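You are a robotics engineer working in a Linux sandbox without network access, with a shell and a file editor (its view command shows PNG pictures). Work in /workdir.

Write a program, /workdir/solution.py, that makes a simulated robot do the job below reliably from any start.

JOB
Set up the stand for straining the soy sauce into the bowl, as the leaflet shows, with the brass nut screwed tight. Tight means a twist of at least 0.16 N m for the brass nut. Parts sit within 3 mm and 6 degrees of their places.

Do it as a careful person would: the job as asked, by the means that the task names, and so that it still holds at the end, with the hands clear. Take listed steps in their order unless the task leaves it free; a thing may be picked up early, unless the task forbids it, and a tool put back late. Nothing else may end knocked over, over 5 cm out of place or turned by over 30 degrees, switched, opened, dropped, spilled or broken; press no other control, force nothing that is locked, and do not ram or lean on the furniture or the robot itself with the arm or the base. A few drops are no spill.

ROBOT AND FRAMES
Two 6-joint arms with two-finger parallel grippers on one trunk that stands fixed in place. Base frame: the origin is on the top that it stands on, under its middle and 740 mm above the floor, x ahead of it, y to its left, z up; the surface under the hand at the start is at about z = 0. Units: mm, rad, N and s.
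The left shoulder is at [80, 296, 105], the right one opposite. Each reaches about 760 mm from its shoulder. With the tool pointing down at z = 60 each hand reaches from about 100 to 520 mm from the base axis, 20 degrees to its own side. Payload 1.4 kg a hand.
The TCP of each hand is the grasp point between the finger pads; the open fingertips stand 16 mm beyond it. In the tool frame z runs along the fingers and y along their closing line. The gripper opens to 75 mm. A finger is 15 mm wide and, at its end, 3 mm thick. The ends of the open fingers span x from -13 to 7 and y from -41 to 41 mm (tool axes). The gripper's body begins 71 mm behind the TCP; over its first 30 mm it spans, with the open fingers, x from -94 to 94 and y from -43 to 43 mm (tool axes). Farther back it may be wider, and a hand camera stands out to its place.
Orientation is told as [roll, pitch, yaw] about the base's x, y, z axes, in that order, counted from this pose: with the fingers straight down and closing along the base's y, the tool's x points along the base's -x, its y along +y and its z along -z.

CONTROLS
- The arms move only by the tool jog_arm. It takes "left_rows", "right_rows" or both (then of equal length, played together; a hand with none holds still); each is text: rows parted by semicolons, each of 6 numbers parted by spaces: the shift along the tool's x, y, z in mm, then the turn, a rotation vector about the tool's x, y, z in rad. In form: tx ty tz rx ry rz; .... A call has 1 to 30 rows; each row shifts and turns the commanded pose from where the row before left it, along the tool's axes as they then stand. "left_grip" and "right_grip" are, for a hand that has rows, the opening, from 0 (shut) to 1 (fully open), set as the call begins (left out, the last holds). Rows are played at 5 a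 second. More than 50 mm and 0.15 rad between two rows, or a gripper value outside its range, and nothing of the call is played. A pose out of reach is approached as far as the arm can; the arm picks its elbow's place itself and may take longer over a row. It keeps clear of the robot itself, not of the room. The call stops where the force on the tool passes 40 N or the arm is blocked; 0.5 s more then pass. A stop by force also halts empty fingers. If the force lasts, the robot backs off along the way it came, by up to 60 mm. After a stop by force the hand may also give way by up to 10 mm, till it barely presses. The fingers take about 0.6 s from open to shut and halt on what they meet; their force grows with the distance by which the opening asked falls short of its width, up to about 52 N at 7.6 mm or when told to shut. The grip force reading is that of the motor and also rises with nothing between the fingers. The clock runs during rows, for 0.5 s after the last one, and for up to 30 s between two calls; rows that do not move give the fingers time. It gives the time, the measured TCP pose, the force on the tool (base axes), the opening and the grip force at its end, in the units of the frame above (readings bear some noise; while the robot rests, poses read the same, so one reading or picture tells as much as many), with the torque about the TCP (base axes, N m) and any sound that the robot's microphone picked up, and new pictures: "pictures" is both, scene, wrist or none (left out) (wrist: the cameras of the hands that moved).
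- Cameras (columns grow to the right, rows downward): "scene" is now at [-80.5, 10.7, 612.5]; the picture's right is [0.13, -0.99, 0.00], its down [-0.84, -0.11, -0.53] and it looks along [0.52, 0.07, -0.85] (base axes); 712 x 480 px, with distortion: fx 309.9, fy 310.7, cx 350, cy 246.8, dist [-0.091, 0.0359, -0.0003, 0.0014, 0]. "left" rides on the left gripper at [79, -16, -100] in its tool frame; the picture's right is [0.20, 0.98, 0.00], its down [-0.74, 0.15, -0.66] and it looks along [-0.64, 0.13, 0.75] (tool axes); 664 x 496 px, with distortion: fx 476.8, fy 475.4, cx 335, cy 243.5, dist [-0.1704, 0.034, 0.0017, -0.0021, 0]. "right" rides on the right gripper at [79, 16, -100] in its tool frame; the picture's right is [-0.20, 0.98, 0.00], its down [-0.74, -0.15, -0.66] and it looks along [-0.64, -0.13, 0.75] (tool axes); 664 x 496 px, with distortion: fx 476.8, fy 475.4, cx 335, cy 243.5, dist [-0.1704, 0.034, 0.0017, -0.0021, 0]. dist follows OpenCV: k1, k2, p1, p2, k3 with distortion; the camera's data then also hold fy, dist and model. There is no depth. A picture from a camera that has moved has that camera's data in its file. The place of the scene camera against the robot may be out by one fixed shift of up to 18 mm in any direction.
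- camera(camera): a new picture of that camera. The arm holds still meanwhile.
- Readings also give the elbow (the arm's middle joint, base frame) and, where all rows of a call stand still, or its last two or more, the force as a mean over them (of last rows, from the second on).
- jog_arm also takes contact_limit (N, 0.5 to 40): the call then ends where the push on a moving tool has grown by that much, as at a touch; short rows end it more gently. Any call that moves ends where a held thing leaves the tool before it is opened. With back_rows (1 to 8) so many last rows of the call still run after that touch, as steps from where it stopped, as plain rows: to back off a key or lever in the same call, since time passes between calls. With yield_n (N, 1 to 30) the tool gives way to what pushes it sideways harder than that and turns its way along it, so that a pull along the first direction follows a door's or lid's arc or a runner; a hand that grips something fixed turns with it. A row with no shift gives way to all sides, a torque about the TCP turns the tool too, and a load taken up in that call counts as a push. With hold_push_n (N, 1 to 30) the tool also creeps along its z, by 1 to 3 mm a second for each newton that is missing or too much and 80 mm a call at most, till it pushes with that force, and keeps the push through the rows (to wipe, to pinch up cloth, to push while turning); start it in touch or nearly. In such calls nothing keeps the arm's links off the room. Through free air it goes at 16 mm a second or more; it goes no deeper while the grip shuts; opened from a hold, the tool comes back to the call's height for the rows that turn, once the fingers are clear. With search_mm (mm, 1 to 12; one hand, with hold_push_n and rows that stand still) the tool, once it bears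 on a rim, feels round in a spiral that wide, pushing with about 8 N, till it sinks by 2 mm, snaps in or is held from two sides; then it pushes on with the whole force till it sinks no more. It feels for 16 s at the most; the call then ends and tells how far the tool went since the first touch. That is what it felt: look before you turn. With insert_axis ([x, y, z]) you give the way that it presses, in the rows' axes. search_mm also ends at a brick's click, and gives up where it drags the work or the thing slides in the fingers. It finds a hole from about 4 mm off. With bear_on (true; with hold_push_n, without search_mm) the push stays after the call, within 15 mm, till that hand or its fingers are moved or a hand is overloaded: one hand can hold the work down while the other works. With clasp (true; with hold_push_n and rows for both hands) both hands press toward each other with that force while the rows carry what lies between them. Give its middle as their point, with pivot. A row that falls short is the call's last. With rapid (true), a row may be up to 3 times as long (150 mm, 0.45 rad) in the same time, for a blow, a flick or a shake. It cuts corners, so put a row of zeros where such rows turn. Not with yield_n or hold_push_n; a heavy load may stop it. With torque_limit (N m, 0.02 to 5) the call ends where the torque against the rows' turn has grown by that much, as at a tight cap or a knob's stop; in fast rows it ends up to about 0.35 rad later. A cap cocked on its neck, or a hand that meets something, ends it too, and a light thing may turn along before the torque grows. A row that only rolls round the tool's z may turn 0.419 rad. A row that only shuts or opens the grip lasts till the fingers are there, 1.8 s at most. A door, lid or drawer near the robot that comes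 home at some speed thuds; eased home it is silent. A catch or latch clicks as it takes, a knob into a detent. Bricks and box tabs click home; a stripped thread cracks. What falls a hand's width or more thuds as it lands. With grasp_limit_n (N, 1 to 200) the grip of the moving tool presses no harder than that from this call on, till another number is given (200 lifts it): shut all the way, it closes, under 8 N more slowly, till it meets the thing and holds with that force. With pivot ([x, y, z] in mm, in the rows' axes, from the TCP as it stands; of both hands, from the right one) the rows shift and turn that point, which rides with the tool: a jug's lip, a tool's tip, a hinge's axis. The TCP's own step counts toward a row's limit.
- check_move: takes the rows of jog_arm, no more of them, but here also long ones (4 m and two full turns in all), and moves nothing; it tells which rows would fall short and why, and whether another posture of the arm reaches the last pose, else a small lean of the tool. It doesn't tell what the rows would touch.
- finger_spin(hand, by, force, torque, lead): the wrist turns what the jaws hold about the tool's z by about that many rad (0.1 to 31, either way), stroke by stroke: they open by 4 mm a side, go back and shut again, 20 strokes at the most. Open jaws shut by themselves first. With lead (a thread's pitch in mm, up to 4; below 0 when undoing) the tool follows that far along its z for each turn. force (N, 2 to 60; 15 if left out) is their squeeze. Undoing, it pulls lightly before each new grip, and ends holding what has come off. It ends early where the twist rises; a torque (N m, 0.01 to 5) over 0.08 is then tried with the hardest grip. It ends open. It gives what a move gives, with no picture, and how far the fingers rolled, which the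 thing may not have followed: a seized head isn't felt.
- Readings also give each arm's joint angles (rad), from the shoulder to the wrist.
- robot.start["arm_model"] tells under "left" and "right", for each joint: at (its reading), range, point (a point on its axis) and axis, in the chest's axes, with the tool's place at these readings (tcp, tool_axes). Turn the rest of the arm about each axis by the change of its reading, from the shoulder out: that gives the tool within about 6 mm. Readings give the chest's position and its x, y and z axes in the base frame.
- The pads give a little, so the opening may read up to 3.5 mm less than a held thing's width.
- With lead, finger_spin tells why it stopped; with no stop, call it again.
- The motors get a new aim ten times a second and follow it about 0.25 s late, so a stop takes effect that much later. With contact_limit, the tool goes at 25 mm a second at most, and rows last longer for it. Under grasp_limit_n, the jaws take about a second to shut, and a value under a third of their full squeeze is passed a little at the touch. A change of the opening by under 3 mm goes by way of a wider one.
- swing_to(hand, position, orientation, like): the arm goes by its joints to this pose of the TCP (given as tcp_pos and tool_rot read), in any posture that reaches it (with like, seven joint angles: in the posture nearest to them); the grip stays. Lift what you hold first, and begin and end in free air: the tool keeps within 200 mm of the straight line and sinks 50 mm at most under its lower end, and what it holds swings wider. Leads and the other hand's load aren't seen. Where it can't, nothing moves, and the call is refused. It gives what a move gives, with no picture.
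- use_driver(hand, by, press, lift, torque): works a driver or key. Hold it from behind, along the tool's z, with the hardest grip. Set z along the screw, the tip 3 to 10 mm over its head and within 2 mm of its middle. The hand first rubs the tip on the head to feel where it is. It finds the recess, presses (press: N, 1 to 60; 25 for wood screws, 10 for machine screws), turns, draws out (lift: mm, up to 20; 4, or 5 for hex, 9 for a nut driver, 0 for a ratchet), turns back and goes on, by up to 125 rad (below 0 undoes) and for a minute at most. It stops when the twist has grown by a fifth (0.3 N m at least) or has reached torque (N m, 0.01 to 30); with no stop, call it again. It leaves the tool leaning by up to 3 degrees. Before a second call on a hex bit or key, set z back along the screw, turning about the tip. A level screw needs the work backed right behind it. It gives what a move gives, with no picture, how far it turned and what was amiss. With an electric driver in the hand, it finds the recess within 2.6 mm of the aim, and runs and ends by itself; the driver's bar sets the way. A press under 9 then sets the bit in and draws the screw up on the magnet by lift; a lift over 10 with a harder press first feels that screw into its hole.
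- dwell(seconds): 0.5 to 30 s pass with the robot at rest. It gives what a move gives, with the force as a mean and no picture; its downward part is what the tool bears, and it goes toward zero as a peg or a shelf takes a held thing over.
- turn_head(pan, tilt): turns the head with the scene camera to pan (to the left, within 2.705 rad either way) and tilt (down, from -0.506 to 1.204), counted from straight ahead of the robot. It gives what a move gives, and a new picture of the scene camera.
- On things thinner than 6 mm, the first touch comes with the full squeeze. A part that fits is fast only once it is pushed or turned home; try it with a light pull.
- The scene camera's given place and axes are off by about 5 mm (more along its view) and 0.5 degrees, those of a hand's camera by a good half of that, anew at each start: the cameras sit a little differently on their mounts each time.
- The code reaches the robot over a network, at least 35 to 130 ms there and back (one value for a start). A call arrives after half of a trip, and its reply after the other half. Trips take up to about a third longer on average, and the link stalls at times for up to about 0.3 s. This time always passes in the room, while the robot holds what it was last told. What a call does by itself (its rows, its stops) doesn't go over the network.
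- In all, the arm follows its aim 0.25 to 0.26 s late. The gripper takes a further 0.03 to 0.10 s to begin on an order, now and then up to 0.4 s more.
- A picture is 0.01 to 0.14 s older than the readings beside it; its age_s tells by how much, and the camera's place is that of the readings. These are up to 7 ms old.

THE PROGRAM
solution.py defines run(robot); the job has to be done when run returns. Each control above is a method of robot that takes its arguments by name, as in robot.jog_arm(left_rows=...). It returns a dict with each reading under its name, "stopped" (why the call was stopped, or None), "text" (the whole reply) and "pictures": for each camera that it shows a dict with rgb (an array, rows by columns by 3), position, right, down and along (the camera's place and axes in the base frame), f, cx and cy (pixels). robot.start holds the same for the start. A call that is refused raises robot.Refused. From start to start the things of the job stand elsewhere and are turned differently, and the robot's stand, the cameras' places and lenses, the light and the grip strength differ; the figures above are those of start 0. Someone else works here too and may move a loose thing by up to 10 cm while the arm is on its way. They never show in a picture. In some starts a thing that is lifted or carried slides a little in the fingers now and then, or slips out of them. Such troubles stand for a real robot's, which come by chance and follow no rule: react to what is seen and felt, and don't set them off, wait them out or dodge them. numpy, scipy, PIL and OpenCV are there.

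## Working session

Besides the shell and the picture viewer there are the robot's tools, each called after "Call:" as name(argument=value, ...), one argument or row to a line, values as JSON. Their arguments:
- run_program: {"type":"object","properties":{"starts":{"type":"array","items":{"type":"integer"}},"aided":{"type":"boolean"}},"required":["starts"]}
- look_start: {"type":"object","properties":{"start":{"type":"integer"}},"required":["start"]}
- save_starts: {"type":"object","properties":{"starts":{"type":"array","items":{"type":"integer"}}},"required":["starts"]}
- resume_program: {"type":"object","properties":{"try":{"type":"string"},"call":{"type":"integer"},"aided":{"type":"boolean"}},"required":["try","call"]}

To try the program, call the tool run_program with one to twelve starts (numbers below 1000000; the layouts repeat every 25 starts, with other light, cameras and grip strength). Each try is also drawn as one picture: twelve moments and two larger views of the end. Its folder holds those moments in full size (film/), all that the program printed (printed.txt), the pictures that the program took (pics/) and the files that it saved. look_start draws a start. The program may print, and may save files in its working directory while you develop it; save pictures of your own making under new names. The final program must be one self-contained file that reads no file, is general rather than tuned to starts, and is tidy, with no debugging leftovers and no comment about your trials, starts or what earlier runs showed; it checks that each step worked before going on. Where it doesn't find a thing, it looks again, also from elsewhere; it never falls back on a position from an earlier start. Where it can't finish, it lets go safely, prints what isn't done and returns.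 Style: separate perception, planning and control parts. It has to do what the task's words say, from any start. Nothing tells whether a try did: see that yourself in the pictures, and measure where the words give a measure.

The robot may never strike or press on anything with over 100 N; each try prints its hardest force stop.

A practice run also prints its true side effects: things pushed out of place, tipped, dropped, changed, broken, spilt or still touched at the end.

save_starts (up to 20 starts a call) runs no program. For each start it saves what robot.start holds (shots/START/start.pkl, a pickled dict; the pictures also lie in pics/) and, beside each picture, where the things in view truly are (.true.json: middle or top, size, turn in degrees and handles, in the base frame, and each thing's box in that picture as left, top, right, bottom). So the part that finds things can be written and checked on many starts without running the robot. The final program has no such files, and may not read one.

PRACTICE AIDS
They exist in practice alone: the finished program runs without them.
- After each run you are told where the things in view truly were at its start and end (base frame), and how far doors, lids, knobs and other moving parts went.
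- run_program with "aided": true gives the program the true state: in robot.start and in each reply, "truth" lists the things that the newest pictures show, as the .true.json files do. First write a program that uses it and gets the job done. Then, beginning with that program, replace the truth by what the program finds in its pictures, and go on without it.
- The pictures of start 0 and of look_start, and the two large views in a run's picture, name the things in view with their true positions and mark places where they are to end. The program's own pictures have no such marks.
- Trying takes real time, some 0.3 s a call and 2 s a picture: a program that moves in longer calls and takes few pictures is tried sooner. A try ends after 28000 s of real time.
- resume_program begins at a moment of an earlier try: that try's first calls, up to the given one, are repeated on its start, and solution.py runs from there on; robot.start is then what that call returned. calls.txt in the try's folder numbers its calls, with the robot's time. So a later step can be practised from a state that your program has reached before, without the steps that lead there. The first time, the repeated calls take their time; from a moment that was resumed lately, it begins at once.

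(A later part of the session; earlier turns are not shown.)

```bash
cd /workdir; ls; ls runs; wc -l src/*.py; grep -c . /tmp/plan.txt; grep -E "FAIL|NOWIT|Error|Trace" /tmp/plan.txt | head -50; pgrep -af python
```

```text
build.py
dev
pics
runs
shots
solution.py
src
start0
view
002_start1
004_start0
005_start0
006_start0
007_start0
008_start0
009_start0
010_start0
011_start0
011_start1
011_start10
011_start11
011_start2
011_start3
011_start4
011_start5
011_start6
011_start7
011_start8
011_start9
012_start12
012_start13
012_start14
012_start15
012_start16
012_start18
012_start19
012_start20
012_start21
012_start22
012_start23
012_start24
013_start0
013_start26
013_start28
014_start0
014_start25
015_start0
    22 src/00_head.py
   257 src/10_geometry.py
   143 src/20_robot.py
   136 src/25_kit.py
   146 src/30_view.py
   137 src/32_fit.py
   156 src/34_belief.py
   129 src/36_world.py
   165 src/38_find.py
   168 src/40_room.py
   169 src/42_plans.py
   208 src/50_control.py
   143 src/60_scout.py
   215 src/62_worker.py
    12 src/70_job.py
  2206 total
70
  lower arm  2.1s [5, 14]  FAIL no way was found to hold it
```

```bash
cd /workdir; cat src/00_head.py src/10_geometry.py src/20_robot.py src/25_kit.py
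```

```text
"""Set up the straining stand as its leaflet shows.

Units are mm, rad, N and s; poses are 4 x 4 matrices.  The file has these parts:

  models      geometry, the shapes of the kit and the robot's own build
  perception  finds things by fitting their outlines to pictures, and learns
              from the same fits where the arms and cameras truly are
  planning    grips, regrasps, viewpoints and collision-free paths
  control     moves the soft, rubbing joints to where a plan wants them
  the job     the leaflet's steps, each checked before the next begins
"""
import heapq
import itertools
from dataclasses import dataclass, field
from functools import cached_property, lru_cache

import cv2
import numpy as np
from scipy.linalg import block_diag
from scipy.sparse.csgraph import dijkstra
from scipy.spatial import ConvexHull
from scipy.spatial.transform import Rotation
# =============================================================================
# Models: geometry
# =============================================================================

X, Y, Z = 0, 1, 2
UP = np.array([0.0, 0.0, 1.0])


class Setback(Exception):
    """Something did not go as planned; the caller may look again and retry."""


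def shift(x, y, z):
    """Poses that shift by the given amounts."""
    offset = np.stack(np.broadcast_arrays(x, y, z), -1)
    pose = np.tile(np.eye(4), offset.shape[:-1] + (1, 1))
    pose[..., :3, 3] = offset
    return pose


def turn(axis, angle):
    """Poses that turn about a coordinate axis."""
    i, j = (axis + 1) % 3, (axis + 2) % 3
    pose = np.tile(np.eye(4), np.shape(angle) + (1, 1))
    pose[..., i, i] = pose[..., j, j] = np.cos(angle)
    pose[..., j, i] = np.sin(angle)
    pose[..., i, j] = -np.sin(angle)
    return pose


def circle(count):
    """Evenly spaced turns about z."""
    return turn(Z, np.arange(count) * 2 * np.pi / count)


def products(*factors):
    """Every product of one pose from each factor, as a flat array."""
    result = np.eye(4)[None]
    for factor in factors:
        result = (result[:, None] @ np.reshape(factor, (1, -1, 4, 4))).reshape(-1, 4, 4)
    return result


def inverse(pose):
    result = pose.copy()
    result[..., :3, :3] = np.swapaxes(pose[..., :3, :3], -1, -2)
    result[..., :3, 3:] = -result[..., :3, :3] @ pose[..., :3, 3:]
    return result


def apply(pose, points):
    """Points (n x 3) as carried by one pose or by each of many."""
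    return points @ np.swapaxes(pose[..., :3, :3], -1, -2) + pose[..., None, :3, 3]


def from_step(step):
    """The pose for a step: a shift and a rotation vector."""
    step = np.asarray(step, float)
    pose = shift(step[..., 0], step[..., 1], step[..., 2])
    rotation = Rotation.from_rotvec(step[..., 3:].reshape(-1, 3))
    pose[..., :3, :3] = rotation.as_matrix().reshape(step.shape[:-1] + (3, 3))
    return pose


def to_step(pose):
    rotation = Rotation.from_matrix(pose[..., :3, :3].reshape(-1, 3, 3))
    return np.concatenate([pose[..., :3, 3], rotation.as_rotvec().reshape(pose.shape[:-2] + (3,))], -1)


def adjoint(pose):
    """Carries a small step from a pose's own axes to the axes it is given in."""
    result = np.zeros((6, 6))
    result[:3, :3] = result[3:, 3:] = pose[:3, :3]
    result[:3, 3:] = np.cross(pose[:3, 3], pose[:3, :3].T).T
    return result


def norm(vectors):
    return np.linalg.norm(vectors, axis=-1)


def unit(vectors):
    return vectors / np.maximum(norm(vectors), 1e-12)[..., None]


def tilt_of(pose):
    """The angle between a pose's z and the vertical."""
    return np.arccos(np.clip(pose[..., 2, 2], -1, 1))


def spread(shift_sd, turn_sd):
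    """The covariance of a step with these standard deviations."""
    return np.diag(np.r_[np.broadcast_to(shift_sd, 3), np.broadcast_to(turn_sd, 3)] ** 2.0)


def segment_distance(points, start, end):
    """Distance of points from line segments (broadcast against each other)."""
    along = end - start
    share = ((points - start) * along).sum(-1) / np.maximum((along * along).sum(-1), 1e-9)
    return norm(points - start - np.clip(share, 0, 1)[..., None] * along)


class Piece:
    """A closed triangle mesh with a colour and, if it is an obstacle, a distance function."""

    def __init__(self, vertices, faces, colour=None, distance=None):
        self.vertices, self.faces, self.colour, self.distance = vertices, faces, colour, distance

    def moved(self, pose):
        back = inverse(pose)
        return Piece(apply(pose, self.vertices), self.faces, self.colour,
                     lambda points: self.distance(apply(back, points)))


def skin(rings):
    """Vertices and faces that join a closed series of counter-clockwise rings."""
    vertices, index = np.unique(np.round(np.reshape(rings, (-1, 3)), 6) + 0.0, axis=0, return_inverse=True)
    a = index.reshape(np.shape(rings)[:2])
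    b, c, d = np.roll(a, -1, 1), np.roll(a, (-1, -1), (0, 1)), np.roll(a, -1, 0)
    faces = np.stack([a, b, c, a, c, d], -1).reshape(-1, 3)
    return vertices, faces[(faces != np.roll(faces, 1, 1)).all(1)]


def lathe(profile, colour=None, sides=40):
    """A solid of revolution from a counter-clockwise (radius, height) loop; square with 4 sides."""
    profile = np.array(profile, float)
    angles = (np.arange(sides) + 0.5) * 2 * np.pi / sides
    corner = np.sqrt(2) if sides == 4 else 1.0
    rings = [np.c_[r * corner * np.cos(angles), r * corner * np.sin(angles), np.full(sides, z)] for r, z in profile]

    low, high, cell = np.array([0, profile[:, 1].min() - 40]), profile.max(0) + 40, 0.5
    grid = np.stack(np.meshgrid(*[np.arange(a, b, cell) for a, b in zip(low, high)], indexing="ij"), -1)
    edges = [(a, b) for a, b in zip(profile, np.roll(profile, -1, 0)) if a[0] or b[0]]
    table = np.min([segment_distance(grid, a, b) for a, b in edges], 0)
    inside = np.zeros(table.shape, np.uint8)
    cv2.fillPoly(inside, [np.round((profile - low) / cell)[:, ::-1].astype(np.int32)], 1)
    table[inside > 0] *= -1

    def distance(points):
        radius = np.abs(points[:, :2]).max(1) if sides == 4 else np.hypot(points[:, 0], points[:, 1])
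        place = (np.c_[radius, points[:, 2]] - low) / cell + 0.5
        within = np.clip(place, 0, np.array(table.shape) - 1)
        return table[tuple(within.astype(int).T)] + cell * norm(place - within)

    return Piece(*skin(rings), colour, distance)


def tube(outer, inner, bottom, top, colour=None, sides=40):
    return lathe([(inner, bottom), (outer, bottom), (outer, top), (inner, top)], colour, sides)


def box(low, high, colour=None):
    middle, half = np.add(low, high) / 2, np.subtract(high, low) / 2
    corners = np.array([(1, 1), (-1, 1), (-1, -1), (1, -1)])
    rings = [middle + half * np.c_[corners * size, np.full(4, z)] for size, z in [(0, -1), (1, -1), (1, 1), (0, 1)]]

    def distance(points):
        beyond = np.abs(points - middle) - half
        return norm(np.maximum(beyond, 0)) + np.minimum(beyond.max(1), 0)

    return Piece(*skin(rings), colour, distance)


def wire(start, end, height, radius):
    """A level piece of round wire between two points of the x-y plane."""
    a, b = np.r_[start, height], np.r_[end, height]
    side = unit(np.cross(UP, b - a))
    angles = np.arange(12)[:, None] * np.pi / 6
    ring = radius * (np.cos(angles) * side + np.sin(angles) * UP)
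    return Piece(*skin([a + 0 * ring, a + ring, b + ring, b + 0 * ring]), None,
                 lambda points: segment_distance(points, a, b) - radius)


class Solid:
    """A rigid shape made of pieces: its outline for the cameras, its bulk for the planner."""

    def __init__(self, *pieces):
        self.pieces = pieces
        starts = np.cumsum([0] + [len(piece.vertices) for piece in pieces])
        self.vertices = np.vstack([piece.vertices for piece in pieces])
        self.faces = np.vstack([piece.faces + start for piece, start in zip(pieces, starts)])
        self.colours = np.concatenate([[piece.colour or ""] * len(piece.faces) for piece in pieces])
        corners = self.vertices[self.faces]
        crossed = np.cross(corners[:, 1] - corners[:, 0], corners[:, 2] - corners[:, 0])
        self.normals, self.areas = unit(crossed), norm(crossed) / 2
        ends = np.sort(np.stack([self.faces, np.roll(self.faces, -1, 1)], -1).reshape(-1, 2), 1)
        order = np.lexsort(ends.T)
        neighbours = (order // 3).reshape(-1, 2)
        flatness = (self.normals[neighbours[:, 0]] * self.normals[neighbours[:, 1]]).sum(1)
        bent = flatness < 0.99999
        self.edges, self.neighbours, self.creased = ends[order[::2]][bent], neighbours[bent], flatness[bent] < 0.8
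        self.outward = self.normals[self.neighbours].sum(1) / np.maximum(1 + flatness[bent], 0.7)[:, None]
        self.low, self.high = self.vertices.min(0), self.vertices.max(0)
        self.corners = np.array(list(itertools.product(*zip(self.low, self.high))))
        self.middle = (self.low + self.high) / 2
        self.radius = norm(self.vertices - self.middle).max()

    def distance(self, points):
        """Signed distance of points, in the solid's own axes, from its surface."""
        return np.min([piece.distance(points) for piece in self.pieces], 0)

    def scatter(self, count):
        """Points spread evenly over the surface, and the faces they lie on."""
        faces = np.searchsorted(np.cumsum(self.areas), (np.arange(count) + 0.5) * self.areas.sum() / count)
        weights = np.random.default_rng(0).dirichlet(np.ones(3), count)
        return (self.vertices[self.faces[faces]] * weights[..., None]).sum(1), faces

    @cached_property
    def patches(self):
        """Sample points of the coloured faces: places, normals, colours and the area each stands for."""
        points, faces = self.scatter(300)
        keep = self.colours[faces] != ""
        return points[keep], self.normals[faces[keep]], self.colours[faces[keep]], self.areas.sum() / 300

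    @cached_property
    def cloud(self):
        """Some hundred surface points that stand for the solid when it is carried."""
        points = np.vstack([self.vertices, self.scatter(2000)[0]])
        chosen, nearest = [0], norm(points - points[0])
        while len(chosen) < 140:
            chosen.append(nearest.argmax())
            nearest = np.minimum(nearest, norm(points - points[chosen[-1]]))
        return points[chosen]

    def facing(self, eye):
        """Which faces look toward a point given in the solid's axes."""
        return ((eye - self.vertices[self.faces[:, 0]]) * self.normals).sum(1) > 0

    def hides(self, pose, points):
        """Which points lie behind the solid; pose and points are in a camera's axes."""
        middle = apply(pose, self.middle[None])[0]
        hidden = segment_distance(middle, np.zeros(3), points) < self.radius
        if hidden.any():
            corners = apply(pose, self.vertices)[self.faces[self.facing(inverse(pose)[:3, 3])]]
            duals = np.cross(np.roll(corners, -1, 1), np.roll(corners, -2, 1))
            volumes = (duals[:, 0] * corners[:, 0]).sum(1)
            duals = (duals[abs(volumes) > 1e-3] / volumes[abs(volumes) > 1e-3, None, None]).astype(np.float32)
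            rays = points[hidden].astype(np.float32)
            a, b, c = (rays @ duals[:, i].T for i in range(3))
            behind = a + b + c > 1 + 0.4 / norm(rays)[:, None]
            hidden[hidden] = ((a >= 0) & (b >= 0) & (c >= 0) & behind).any(1)
        return hidden

    def outline(self, pose, angle_step):
        """Points along the contours that a camera would see, with the ways along and outward; in the solid's axes."""
        facing = self.facing(inverse(pose)[:3, 3])[self.neighbours]
        shown = (facing[:, 0] != facing[:, 1]) | (self.creased & facing[:, 0])
        edges = self.edges[shown]
        ends = apply(pose, self.vertices)[edges]
        middles = ends.mean(1)
        lengths = norm(np.cross(ends[:, 1] - ends[:, 0], unit(middles))) / np.maximum(norm(middles), 60) / angle_step
        total = np.cumsum(lengths)
        marks = np.arange(0.5, lengths.sum())
        index = np.searchsorted(total, marks)
        start, end = self.vertices[edges[index, 0]], self.vertices[edges[index, 1]]
        points = end - (end - start) * ((total[index] - marks) / lengths[index])[:, None]
        return points, unit(end - start), self.outward[shown][index]
# =============================================================================
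# Models: the robot
# =============================================================================

SIDES = {"left": 1, "right": -1}
FULL_OPENING = 75.0
DOWN = turn(Y, np.pi)

UPPER_ARM, FOREARM, FOREARM_RISE, WRIST, SHOULDER = 264.0, 245.0, 60.0, 74.0, 20.0
JOINT_AXES = [Z, Y, Y, Y, Z, X]
JOINT_PLACES = [np.eye(4), shift(SHOULDER, 0, 0), shift(0, 0, UPPER_ARM) @ turn(Y, -np.pi / 2),
                shift(FOREARM, 0, FOREARM_RISE), shift(WRIST, 0, 0), np.eye(4)]
WRIST_TO_TOOL = turn(Y, np.pi / 2) @ shift(44, 0, 166.3)
JOINT_LOW = np.array([-2.58, -1.535, 0.035, -1.535, -1.535, -2.059])
JOINT_HIGH = np.array([2.58, 2.059, 3.054, 1.535, 1.535, 2.059])
LINK_MASSES = np.array([0.1, 1.47, 0.98, 0.47, 0.36, 0.6])
LINK_MIDDLES = np.array([(0, 0, 0), (0, 0, 132), (122, 0, 55), (55, 0, 50), (35, 0, 0), (85, 0, -5)], float)
GRAVITY = 9.81
PARKED = np.array([0.0, -0.6, 1.45, 0.7, 0.0, 0.0])

ARM_FEET = {side: shift(60, 300 * sign, 105) for side, sign in SIDES.items()}
FOOT = Solid(box((-42, -104, 0), (42, 104, 22)), tube(45, 0, 22, 95))
CAMERA_MOUNTS = {"left": from_step([78.8, -16.4, -100.1, -0.5995, -0.4880, 1.3035]),
                 "right": from_step([78.8, 16.4, -100.1, -0.5150, -0.6324, 1.6897])}

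# Cross-sections of a finger in tool axes: z, front x, back x, inner y, outer y (from the pad's plane).
FINGER = np.array([(15.8, 6.4, -2.8, 0.2, 2.4), (14.8, 6.8, -4.9, 0.1, 2.9), (0.0, 6.7, -18.5, 0.3, 5.5),
                   (-11.9, 6.9, -29.2, 1.0, 7.6), (-25.0, 7.0, -41.0, 1.75, 12.9), (-38.0, 7.2, -53.2, 2.6, 18.3),
                   (-53.8, 6.4, -92.2, 3.2, 25.3), (-62.0, 7.7, -94.0, 3.2, 25.0)])

# Spheres that enclose the arm's links: link, centre, radius.
ARM_SPHERES = ([(0, (0, 0, -80), 45), (0, (0, 0, -40), 45), (0, (20, 0, 0), 52)]
               + [(1, (0, 0, z), 42) for z in (60, 110, 160, 210)] + [(2, (0, 0, 0), 55), (2, (20, 0, 50), 52)]
               + [(2, (x, 0, 58), 38) for x in (70, 115, 160, 205)]
               + [(3, (0, 0, 0), 48), (3, (35, 0, 40), 45), (3, (74, 0, 48), 45), (4, (0, 0, 0), 42)])
LINK_INDEX, LINK_CENTRES, LINK_RADII = (np.array(column) for column in zip(*ARM_SPHERES))
# Capsules for the robot's fixed parts: two ends and a radius.
MAST = [((0, 0, 0), (0, 0, 10), 52), ((0, 0, 0), (-60, 0, 560), 36), ((-60, 0, 590), (-60, 0, 640), 90)]


def link_poses(joints):
    """The poses of the six links in the axes of the arm's foot, for one posture or many."""
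    poses = [np.eye(4)]
    for index, (axis, place) in enumerate(zip(JOINT_AXES, JOINT_PLACES)):
        poses.append(poses[-1] @ place @ turn(axis, joints[..., index]))
    return np.stack(poses[1:], -3)


def link_centres(links):
    """The centres of the spheres round an arm with these link poses."""
    return apply(links[..., LINK_INDEX, :, :], LINK_CENTRES[:, None])[..., 0, :]


def tool_pose(joints):
    return link_poses(joints)[..., 5, :, :] @ WRIST_TO_TOOL


def tool_slopes(joints):
    """The step of the tool, in its own axes, for each joint's turn."""
    return to_step(inverse(tool_pose(joints)) @ tool_pose(joints + 1e-5 * np.eye(6))).T / 1e-5


def read_tool(reply, side):
    pose = shift(*reply[side + "_tcp_pos"])
    pose[:3, :3] = Rotation.from_euler("xyz", reply[side + "_tool_rot"]).as_matrix()
    return pose @ DOWN


def read_joints(reply, side):
    """An arm's six joint angles, each about its link's own axis, sharpened by the finer reading of the tool."""
    q, sign = reply[side + "_joint angles"], SIDES[side]
    joints = np.array([-sign * q[0], q[1], q[3], q[4], sign * (q[5] - np.pi / 2), -sign * q[6]])
    slopes = 0.0007 * tool_slopes(joints)
    error = to_step(inverse(ARM_FEET[side] @ tool_pose(joints)) @ read_tool(reply, side))
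    return joints + 0.0007 * slopes.T @ np.linalg.solve(slopes @ slopes.T + spread(0.12, 0.0012), error)


def solve_joints(tool):
    """The elbow-up posture for tool poses in the axes of the arm's foot; NaN where out of reach."""
    wrist = tool @ inverse(WRIST_TO_TOOL)
    yaw = np.arctan2(wrist[..., 1, 3], wrist[..., 0, 3])
    local = turn(Z, -yaw) @ wrist
    pitch = np.arctan2(-local[..., 2, 0], local[..., 0, 0])
    out = local[..., 0, 3] - SHOULDER - WRIST * np.cos(pitch)
    up = local[..., 2, 3] + WRIST * np.sin(pitch)
    lower = np.hypot(FOREARM, FOREARM_RISE)
    cosine = (out ** 2 + up ** 2 - UPPER_ARM ** 2 - lower ** 2) / (2 * UPPER_ARM * lower)
    bend = np.arccos(np.where(abs(cosine) < 1, cosine, np.nan))
    shoulder = np.arctan2(out, up) - np.arctan2(lower * np.sin(bend), UPPER_ARM + lower * np.cos(bend))
    elbow = bend + np.arctan2(FOREARM_RISE, FOREARM)
    return np.stack([yaw, shoulder, elbow, pitch - shoulder - elbow + np.pi / 2,
                     np.arcsin(np.clip(local[..., 1, 0], -1, 1)), np.arctan2(-local[..., 1, 2], local[..., 1, 1])], -1)


def joint_axes(links):
    return np.stack([links[..., index, :3, axis] for index, axis in enumerate(JOINT_AXES)], -2)


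def joint_torques(joints, link, point, force):
    """The torques (N m) that a force at a point of a link puts on the joints."""
    links = link_poses(joints)
    levers = apply(links[..., link, :, :], np.reshape(point, (1, 3))) - links[..., :3, 3]
    return (np.cross(levers, force) * joint_axes(links)).sum(-1) * (np.arange(6) <= link) / 1000


def weight_torques(joints):
    """The torques that the arm's own weight puts on its joints."""
    return sum(joint_torques(joints, link, middle, -GRAVITY * mass * UP)
               for link, (middle, mass) in enumerate(zip(LINK_MIDDLES, LINK_MASSES)))


def tool_torques(joints, point, force):
    """The joint torques for a force (base axes) at a point given in tool axes."""
    return joint_torques(joints, 5, apply(WRIST_TO_TOOL, np.reshape(point, (1, 3))), force)


def finger_solid(opening):
    """Both fingers as the hand's camera sees them."""
    rings = [[(back, outer, z), (front, outer, z), (front, inner, z), (back, inner, z)]
             for z, front, back, inner, outer in FINGER]
    caps = [np.tile(np.mean(rings[i], 0), (4, 1)) for i in (0, -1)]
    vertices, faces = skin(np.array([caps[0], *rings, caps[1]]) + (0, opening / 2, 0))
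    return Solid(Piece(vertices, faces), Piece(vertices * (1, -1, 1), faces[:, ::-1]))


@lru_cache(maxsize=None)
def hand_spheres(side, opening):
    """Spheres (centres in tool axes, radii) that cover a hand, or either hand if side is None."""
    finger = []
    for z in (16, 12, 7, 1, -6, -14, -22, -30, -38, -46, -54, -62):
        front, back, inner, outer = (np.interp(-z, -FINGER[:, 0], FINGER[:, i]) for i in range(1, 5))
        back -= 8 * np.exp(-((z + 42) / 12) ** 2)
        layers = np.linspace(inner, outer, 2 if z > -30 else 3) + opening / 2
        across = np.linspace(back, front, 3 + int((front - back) / 14))
        finger += [(x, y, z, np.interp(-z, (0, 60), (0, 2.5))) for x in across for y in layers
                   if y in layers[[0, -1]] or x in across[[0, -1]]]
    rack = [(x, y, -75, 13) for x in np.linspace(-88, 0, 7) for y in np.linspace(-36, 36, 5)]
    rack += [(x, y * (opening / 2 + 15), -70, 12) for x in np.linspace(-88, 0, 6) for y in (-1, 1)]
    body = [(-44, 0, -105, 38), (-44, 0, -135, 38), (-88, 10, -92, 22), (-88, -10, -92, 22)]
    for sign in [SIDES[side]] if side else SIDES.values():
        body += [(x, -x / 5 * sign, -104, 12) for x in (0, 20, 40, 60)] + [(81, -17 * sign, -101, 25)]
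    spheres = np.vstack([finger, np.multiply(finger, (1, -1, 1, 1)), rack, body])
    return spheres[:, :3], spheres[:, 3]
# =============================================================================
# Models: the kit and the other things on the table
# =============================================================================

ROUND, SQUARE, PLAIN = circle(24), circle(4), circle(1)
SOCKET_X, RING_REACH, BASE_HEIGHT, BOARD_HEIGHT = 70.0, 105.0, 20.0, 8.0
POST_HOLDER = shift(85, -85, BOARD_HEIGHT)


@dataclass(eq=False)
class Kind:
    """What is known beforehand about one kind of thing."""
    solid: Solid
    symmetry: np.ndarray          # poses that leave it looking the same
    rests: tuple = (np.eye(4),)   # ways it can lie on a flat top, the usual one first
    width: float = 0.0            # between the jaws; 0 for things that are never picked up
    pinches: np.ndarray = None    # where the jaws take it: poses with y along their closing line
    mass: float = 0.0
    balance: tuple = (0, 0, 0)    # its centre of mass
    stands: bool = True           # whether it can safely be set down the usual way
    lean: float = np.pi           # how far the fingers may lean from its axis

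    def centre(self, pose):
        return apply(pose, np.array([self.balance], float))[..., 0, :]

    @cached_property
    def resting_poses(self):
        """The ways it can lie with its centre over the origin, in steps of heading; the usual way first."""
        groups = []
        for rest in self.rests:
            x, y, _ = self.centre(rest)
            lying = shift(-x, -y, -apply(rest, self.solid.vertices)[:, 2].min()) @ rest
            repeats = np.sum(self.symmetry[:, 2, 2] > 0.99) if abs(rest[2, 2]) > 0.9999 else 1
            headings = circle(24)[:24 // repeats] if self.width else turn(Z, np.linspace(-0.3, 0.3, 9))
            groups.append(headings @ lying)
        return groups


def leaned(*degrees):
    return [turn(Y, np.radians(angle)) for angle in degrees]


def across(heights, directions=PLAIN):
    """Pinches straight across a part's axis."""
    return products(shift(0, 0, heights), directions)


def cup_handle():
    half = np.array([(28, 1.5), (44, 1.5), (58, 9.3), (77, 9.3), (84.5, 1.5)])
    loop = np.vstack([half, half[::-1] * (1, -1)])
    return [wire(a, b, 42, 1.1) for a, b in zip(loop, loop[1:])]


BASE = Kind(Solid(
    box((-105, -75, 0), (105, 75, BASE_HEIGHT), "slate"),
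    lathe([(8.3, 20), (16, 20), (16, 59), (10.1, 59), (8.3, 57.2)], sides=4).moved(shift(SOCKET_X, 0, 0)),
    tube(39.2, 35.6, 20, 23.1).moved(shift(SOCKET_X - RING_REACH, 0, 0))), PLAIN)
GREEN_BOARD = Kind(Solid(
    box((-130, -130, 0), (130, 130, BOARD_HEIGHT), "pale green"),
    tube(14, 8.3, 0, 26, sides=4).moved(POST_HOLDER)), PLAIN)
BLUE_BOARD = Kind(Solid(
    box((-130, -130, 0), (130, 130, BOARD_HEIGHT), "blue"),
    tube(12, 6.5, BOARD_HEIGHT, 32).moved(shift(75, 70, 0))), PLAIN)
LEAFLET = Kind(Solid(box((0, -210, 0), (3, 210, 297), "white").moved(shift(-97, 0, 6) @ turn(Y, 0.52))), PLAIN)
TUB = Kind(Solid(
    box((-120, -95, 0), (120, 95, 70)),
    lathe([(0, 70), (60, 70), (45, 115), (0, 130)], "teal", 12)), circle(2))

BOWL = Kind(
    Solid(lathe([(0, 0), (33.4, 0), (41, 9.2), (45.2, 22.4), (48.2, 40.6), (48, 41.3), (47.5, 41.8), (46.6, 41.9),
                 (45.8, 41.5), (45.3, 40.7), (42.4, 22.8), (38.4, 11.2), (32, 6.8), (30.5, 5.2), (0, 5.2)], "white")),
    ROUND, leaned(0, 180), 4.0, products(shift(0, 45.2, (27, 31)), turn(X, -0.15), circle(2)),
    0.10, (0, 0, 16), lean=0.55)
POST = Kind(
    Solid(lathe([(0, 0), (8, 0), (8, 40), (11, 40), (11, 86), (7, 86), (7, 189), (4, 192), (0, 192)], "steel", 4),
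          lathe([(0, 192), (3.8, 192), (3.8, 209), (3, 210), (0, 210)], sides=16)),
    SQUARE, leaned(0, 87.5), 14.0, across(range(105, 176, 14)), 0.12, (0, 0, 85), stands=False)
RING_ARM = Kind(
    Solid(tube(13, 7.3, 0, 44, "black", 4),
          tube(33.2, 25.3, 0, 5, "black").moved(shift(-RING_REACH, 0, 0)),
          box((-74, -8.9, 0), (-12, 8.9, 4.99), "black")),
    PLAIN, [np.eye(4), turn(Y, np.radians(163))] + [turn(Y, 0.19) @ turn(X, side * np.pi / 2) for side in (1, -1)],
    26.0, across((22, 28, 34), SQUARE), 0.07, (-38, 0, 13))
FUNNEL = Kind(
    Solid(lathe([(3, 0), (5.9, 0), (5.9, 27.3), (24.4, 51.4), (24.4, 59.2), (29, 59.2), (29, 77.4), (26.7, 77.4),
                 (26.7, 62.3), (23.6, 62.3), (23.2, 52), (3, 28)], "steel")),
    ROUND, leaned(0, 69, 180), 58.0, across((68, 71)), 0.05, (0, 0, 55), stands=False)
DISC = Kind(
    Solid(tube(25.2, 21.4, 0, 3.2, "steel"),
          lathe([(0, 1), (21.4, 1), (21.4, 1.5), (3, 1.5), (3, 18), (0, 18)], "steel"),
          lathe([(0, 17.8), (6.8, 17.8), (6.8, 30.3), (0, 30.3)], "red", 20)),
    ROUND, leaned(0, 124), 13.6, across((21, 24)), 0.02, (0, 0, 7))
SPACER = Kind(
    Solid(tube(12, 7.4, 0, 20, "red", 4)),
    products(SQUARE, [np.eye(4), shift(0, 0, 20) @ turn(Y, np.pi)]), leaned(0, 90),
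    24.0, across((7, 10, 13)), 0.01, (0, 0, 10))
NUT = Kind(
    Solid(lathe([(4.3, 0), (7.2, 0), (7.2, 4.9), (14.3, 4.9), (14.3, 17), (4.3, 17)], "yellow", 32)),
    ROUND, leaned(0, 35, 90, 180), 28.6, across((9, 11, 13)), 0.06, (0, 0, 10))
CUP = Kind(
    Solid(lathe([(0, 0), (24.3, 0), (24.3, 26.1), (29.1, 26.1), (29.1, 44.3), (26.8, 44.3), (26.8, 29),
                 (23.6, 29), (23.0, 2.5), (0, 2.5)], "steel"), *cup_handle()),
    PLAIN, leaned(0, 180) + [turn(X, side * 1.39) for side in (1, -1)], 58.2, across((35, 38), ROUND),
    0.05, (4, 0, 24))
BASKET = Kind(
    Solid(lathe([(0, 0), (24.9, 0), (24.9, 33.6), (22.4, 33.6), (22.4, 2.5), (0, 2.5)], "green")),
    ROUND, leaned(0, 90, 180), 49.8, across((18, 25, 28)), 0.02, (0, 0, 14))

FURNITURE = {"base": BASE, "green board": GREEN_BOARD, "blue board": BLUE_BOARD, "leaflet": LEAFLET, "tub": TUB}
FLAT_SOLIDS = (GREEN_BOARD.solid, BLUE_BOARD.solid, BASE.solid)


@dataclass
class Step:
    """One step of the leaflet: a part goes straight down onto its seat."""
    part: str
    kind: Kind
    host: str            # the thing that carries it
    seat: np.ndarray     # its pose in the host's axes
    travel: float        # from first touch to the seat
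    play: tuple          # how far it may sit off its seat: sideways, in tilt and in heading
    mouth: float = 0.0   # the height, in the part's axes, of the edge that touches first


STEPS = [
    Step("bowl", BOWL, "base", shift(SOCKET_X - RING_REACH, 0, BASE_HEIGHT), 4, (2.2, 0.005, 0.1)),
    Step("post", POST, "base", shift(SOCKET_X, 0, BASE_HEIGHT), 39, (0.3, 0.012, 0.03)),
    Step("lower arm", RING_ARM, "post", shift(0, 0, 86), 124, (0.3, 0.012, 0.04)),
    Step("funnel", FUNNEL, "lower arm", shift(-RING_REACH, 0, 5 - 59.2), 59, (0.9, 0.01, 0.1), 51),
    Step("gauze disc", DISC, "funnel", shift(0, 0, 62.3), 15, (1.5, 0.01, 0.1)),
    Step("spacer", SPACER, "post", shift(0, 0, 130), 80, (0.4, 0.01, 0.05)),
    Step("upper arm", RING_ARM, "post", shift(0, 0, 150), 60, (0.3, 0.012, 0.04)),
    Step("nut", NUT, "post", shift(0, 0, 194), 16, (0.4, 0.02, 0.1)),
    Step("cup", CUP, "upper arm", shift(-RING_REACH, 0, 5 - 26.1) @ turn(Z, -np.pi / 2), 26, (1.0, 0.01, 0.05)),
    Step("basket", BASKET, "cup", shift(0, 0, 29), 15, (1.9, 0.01, 0.1)),
]
```

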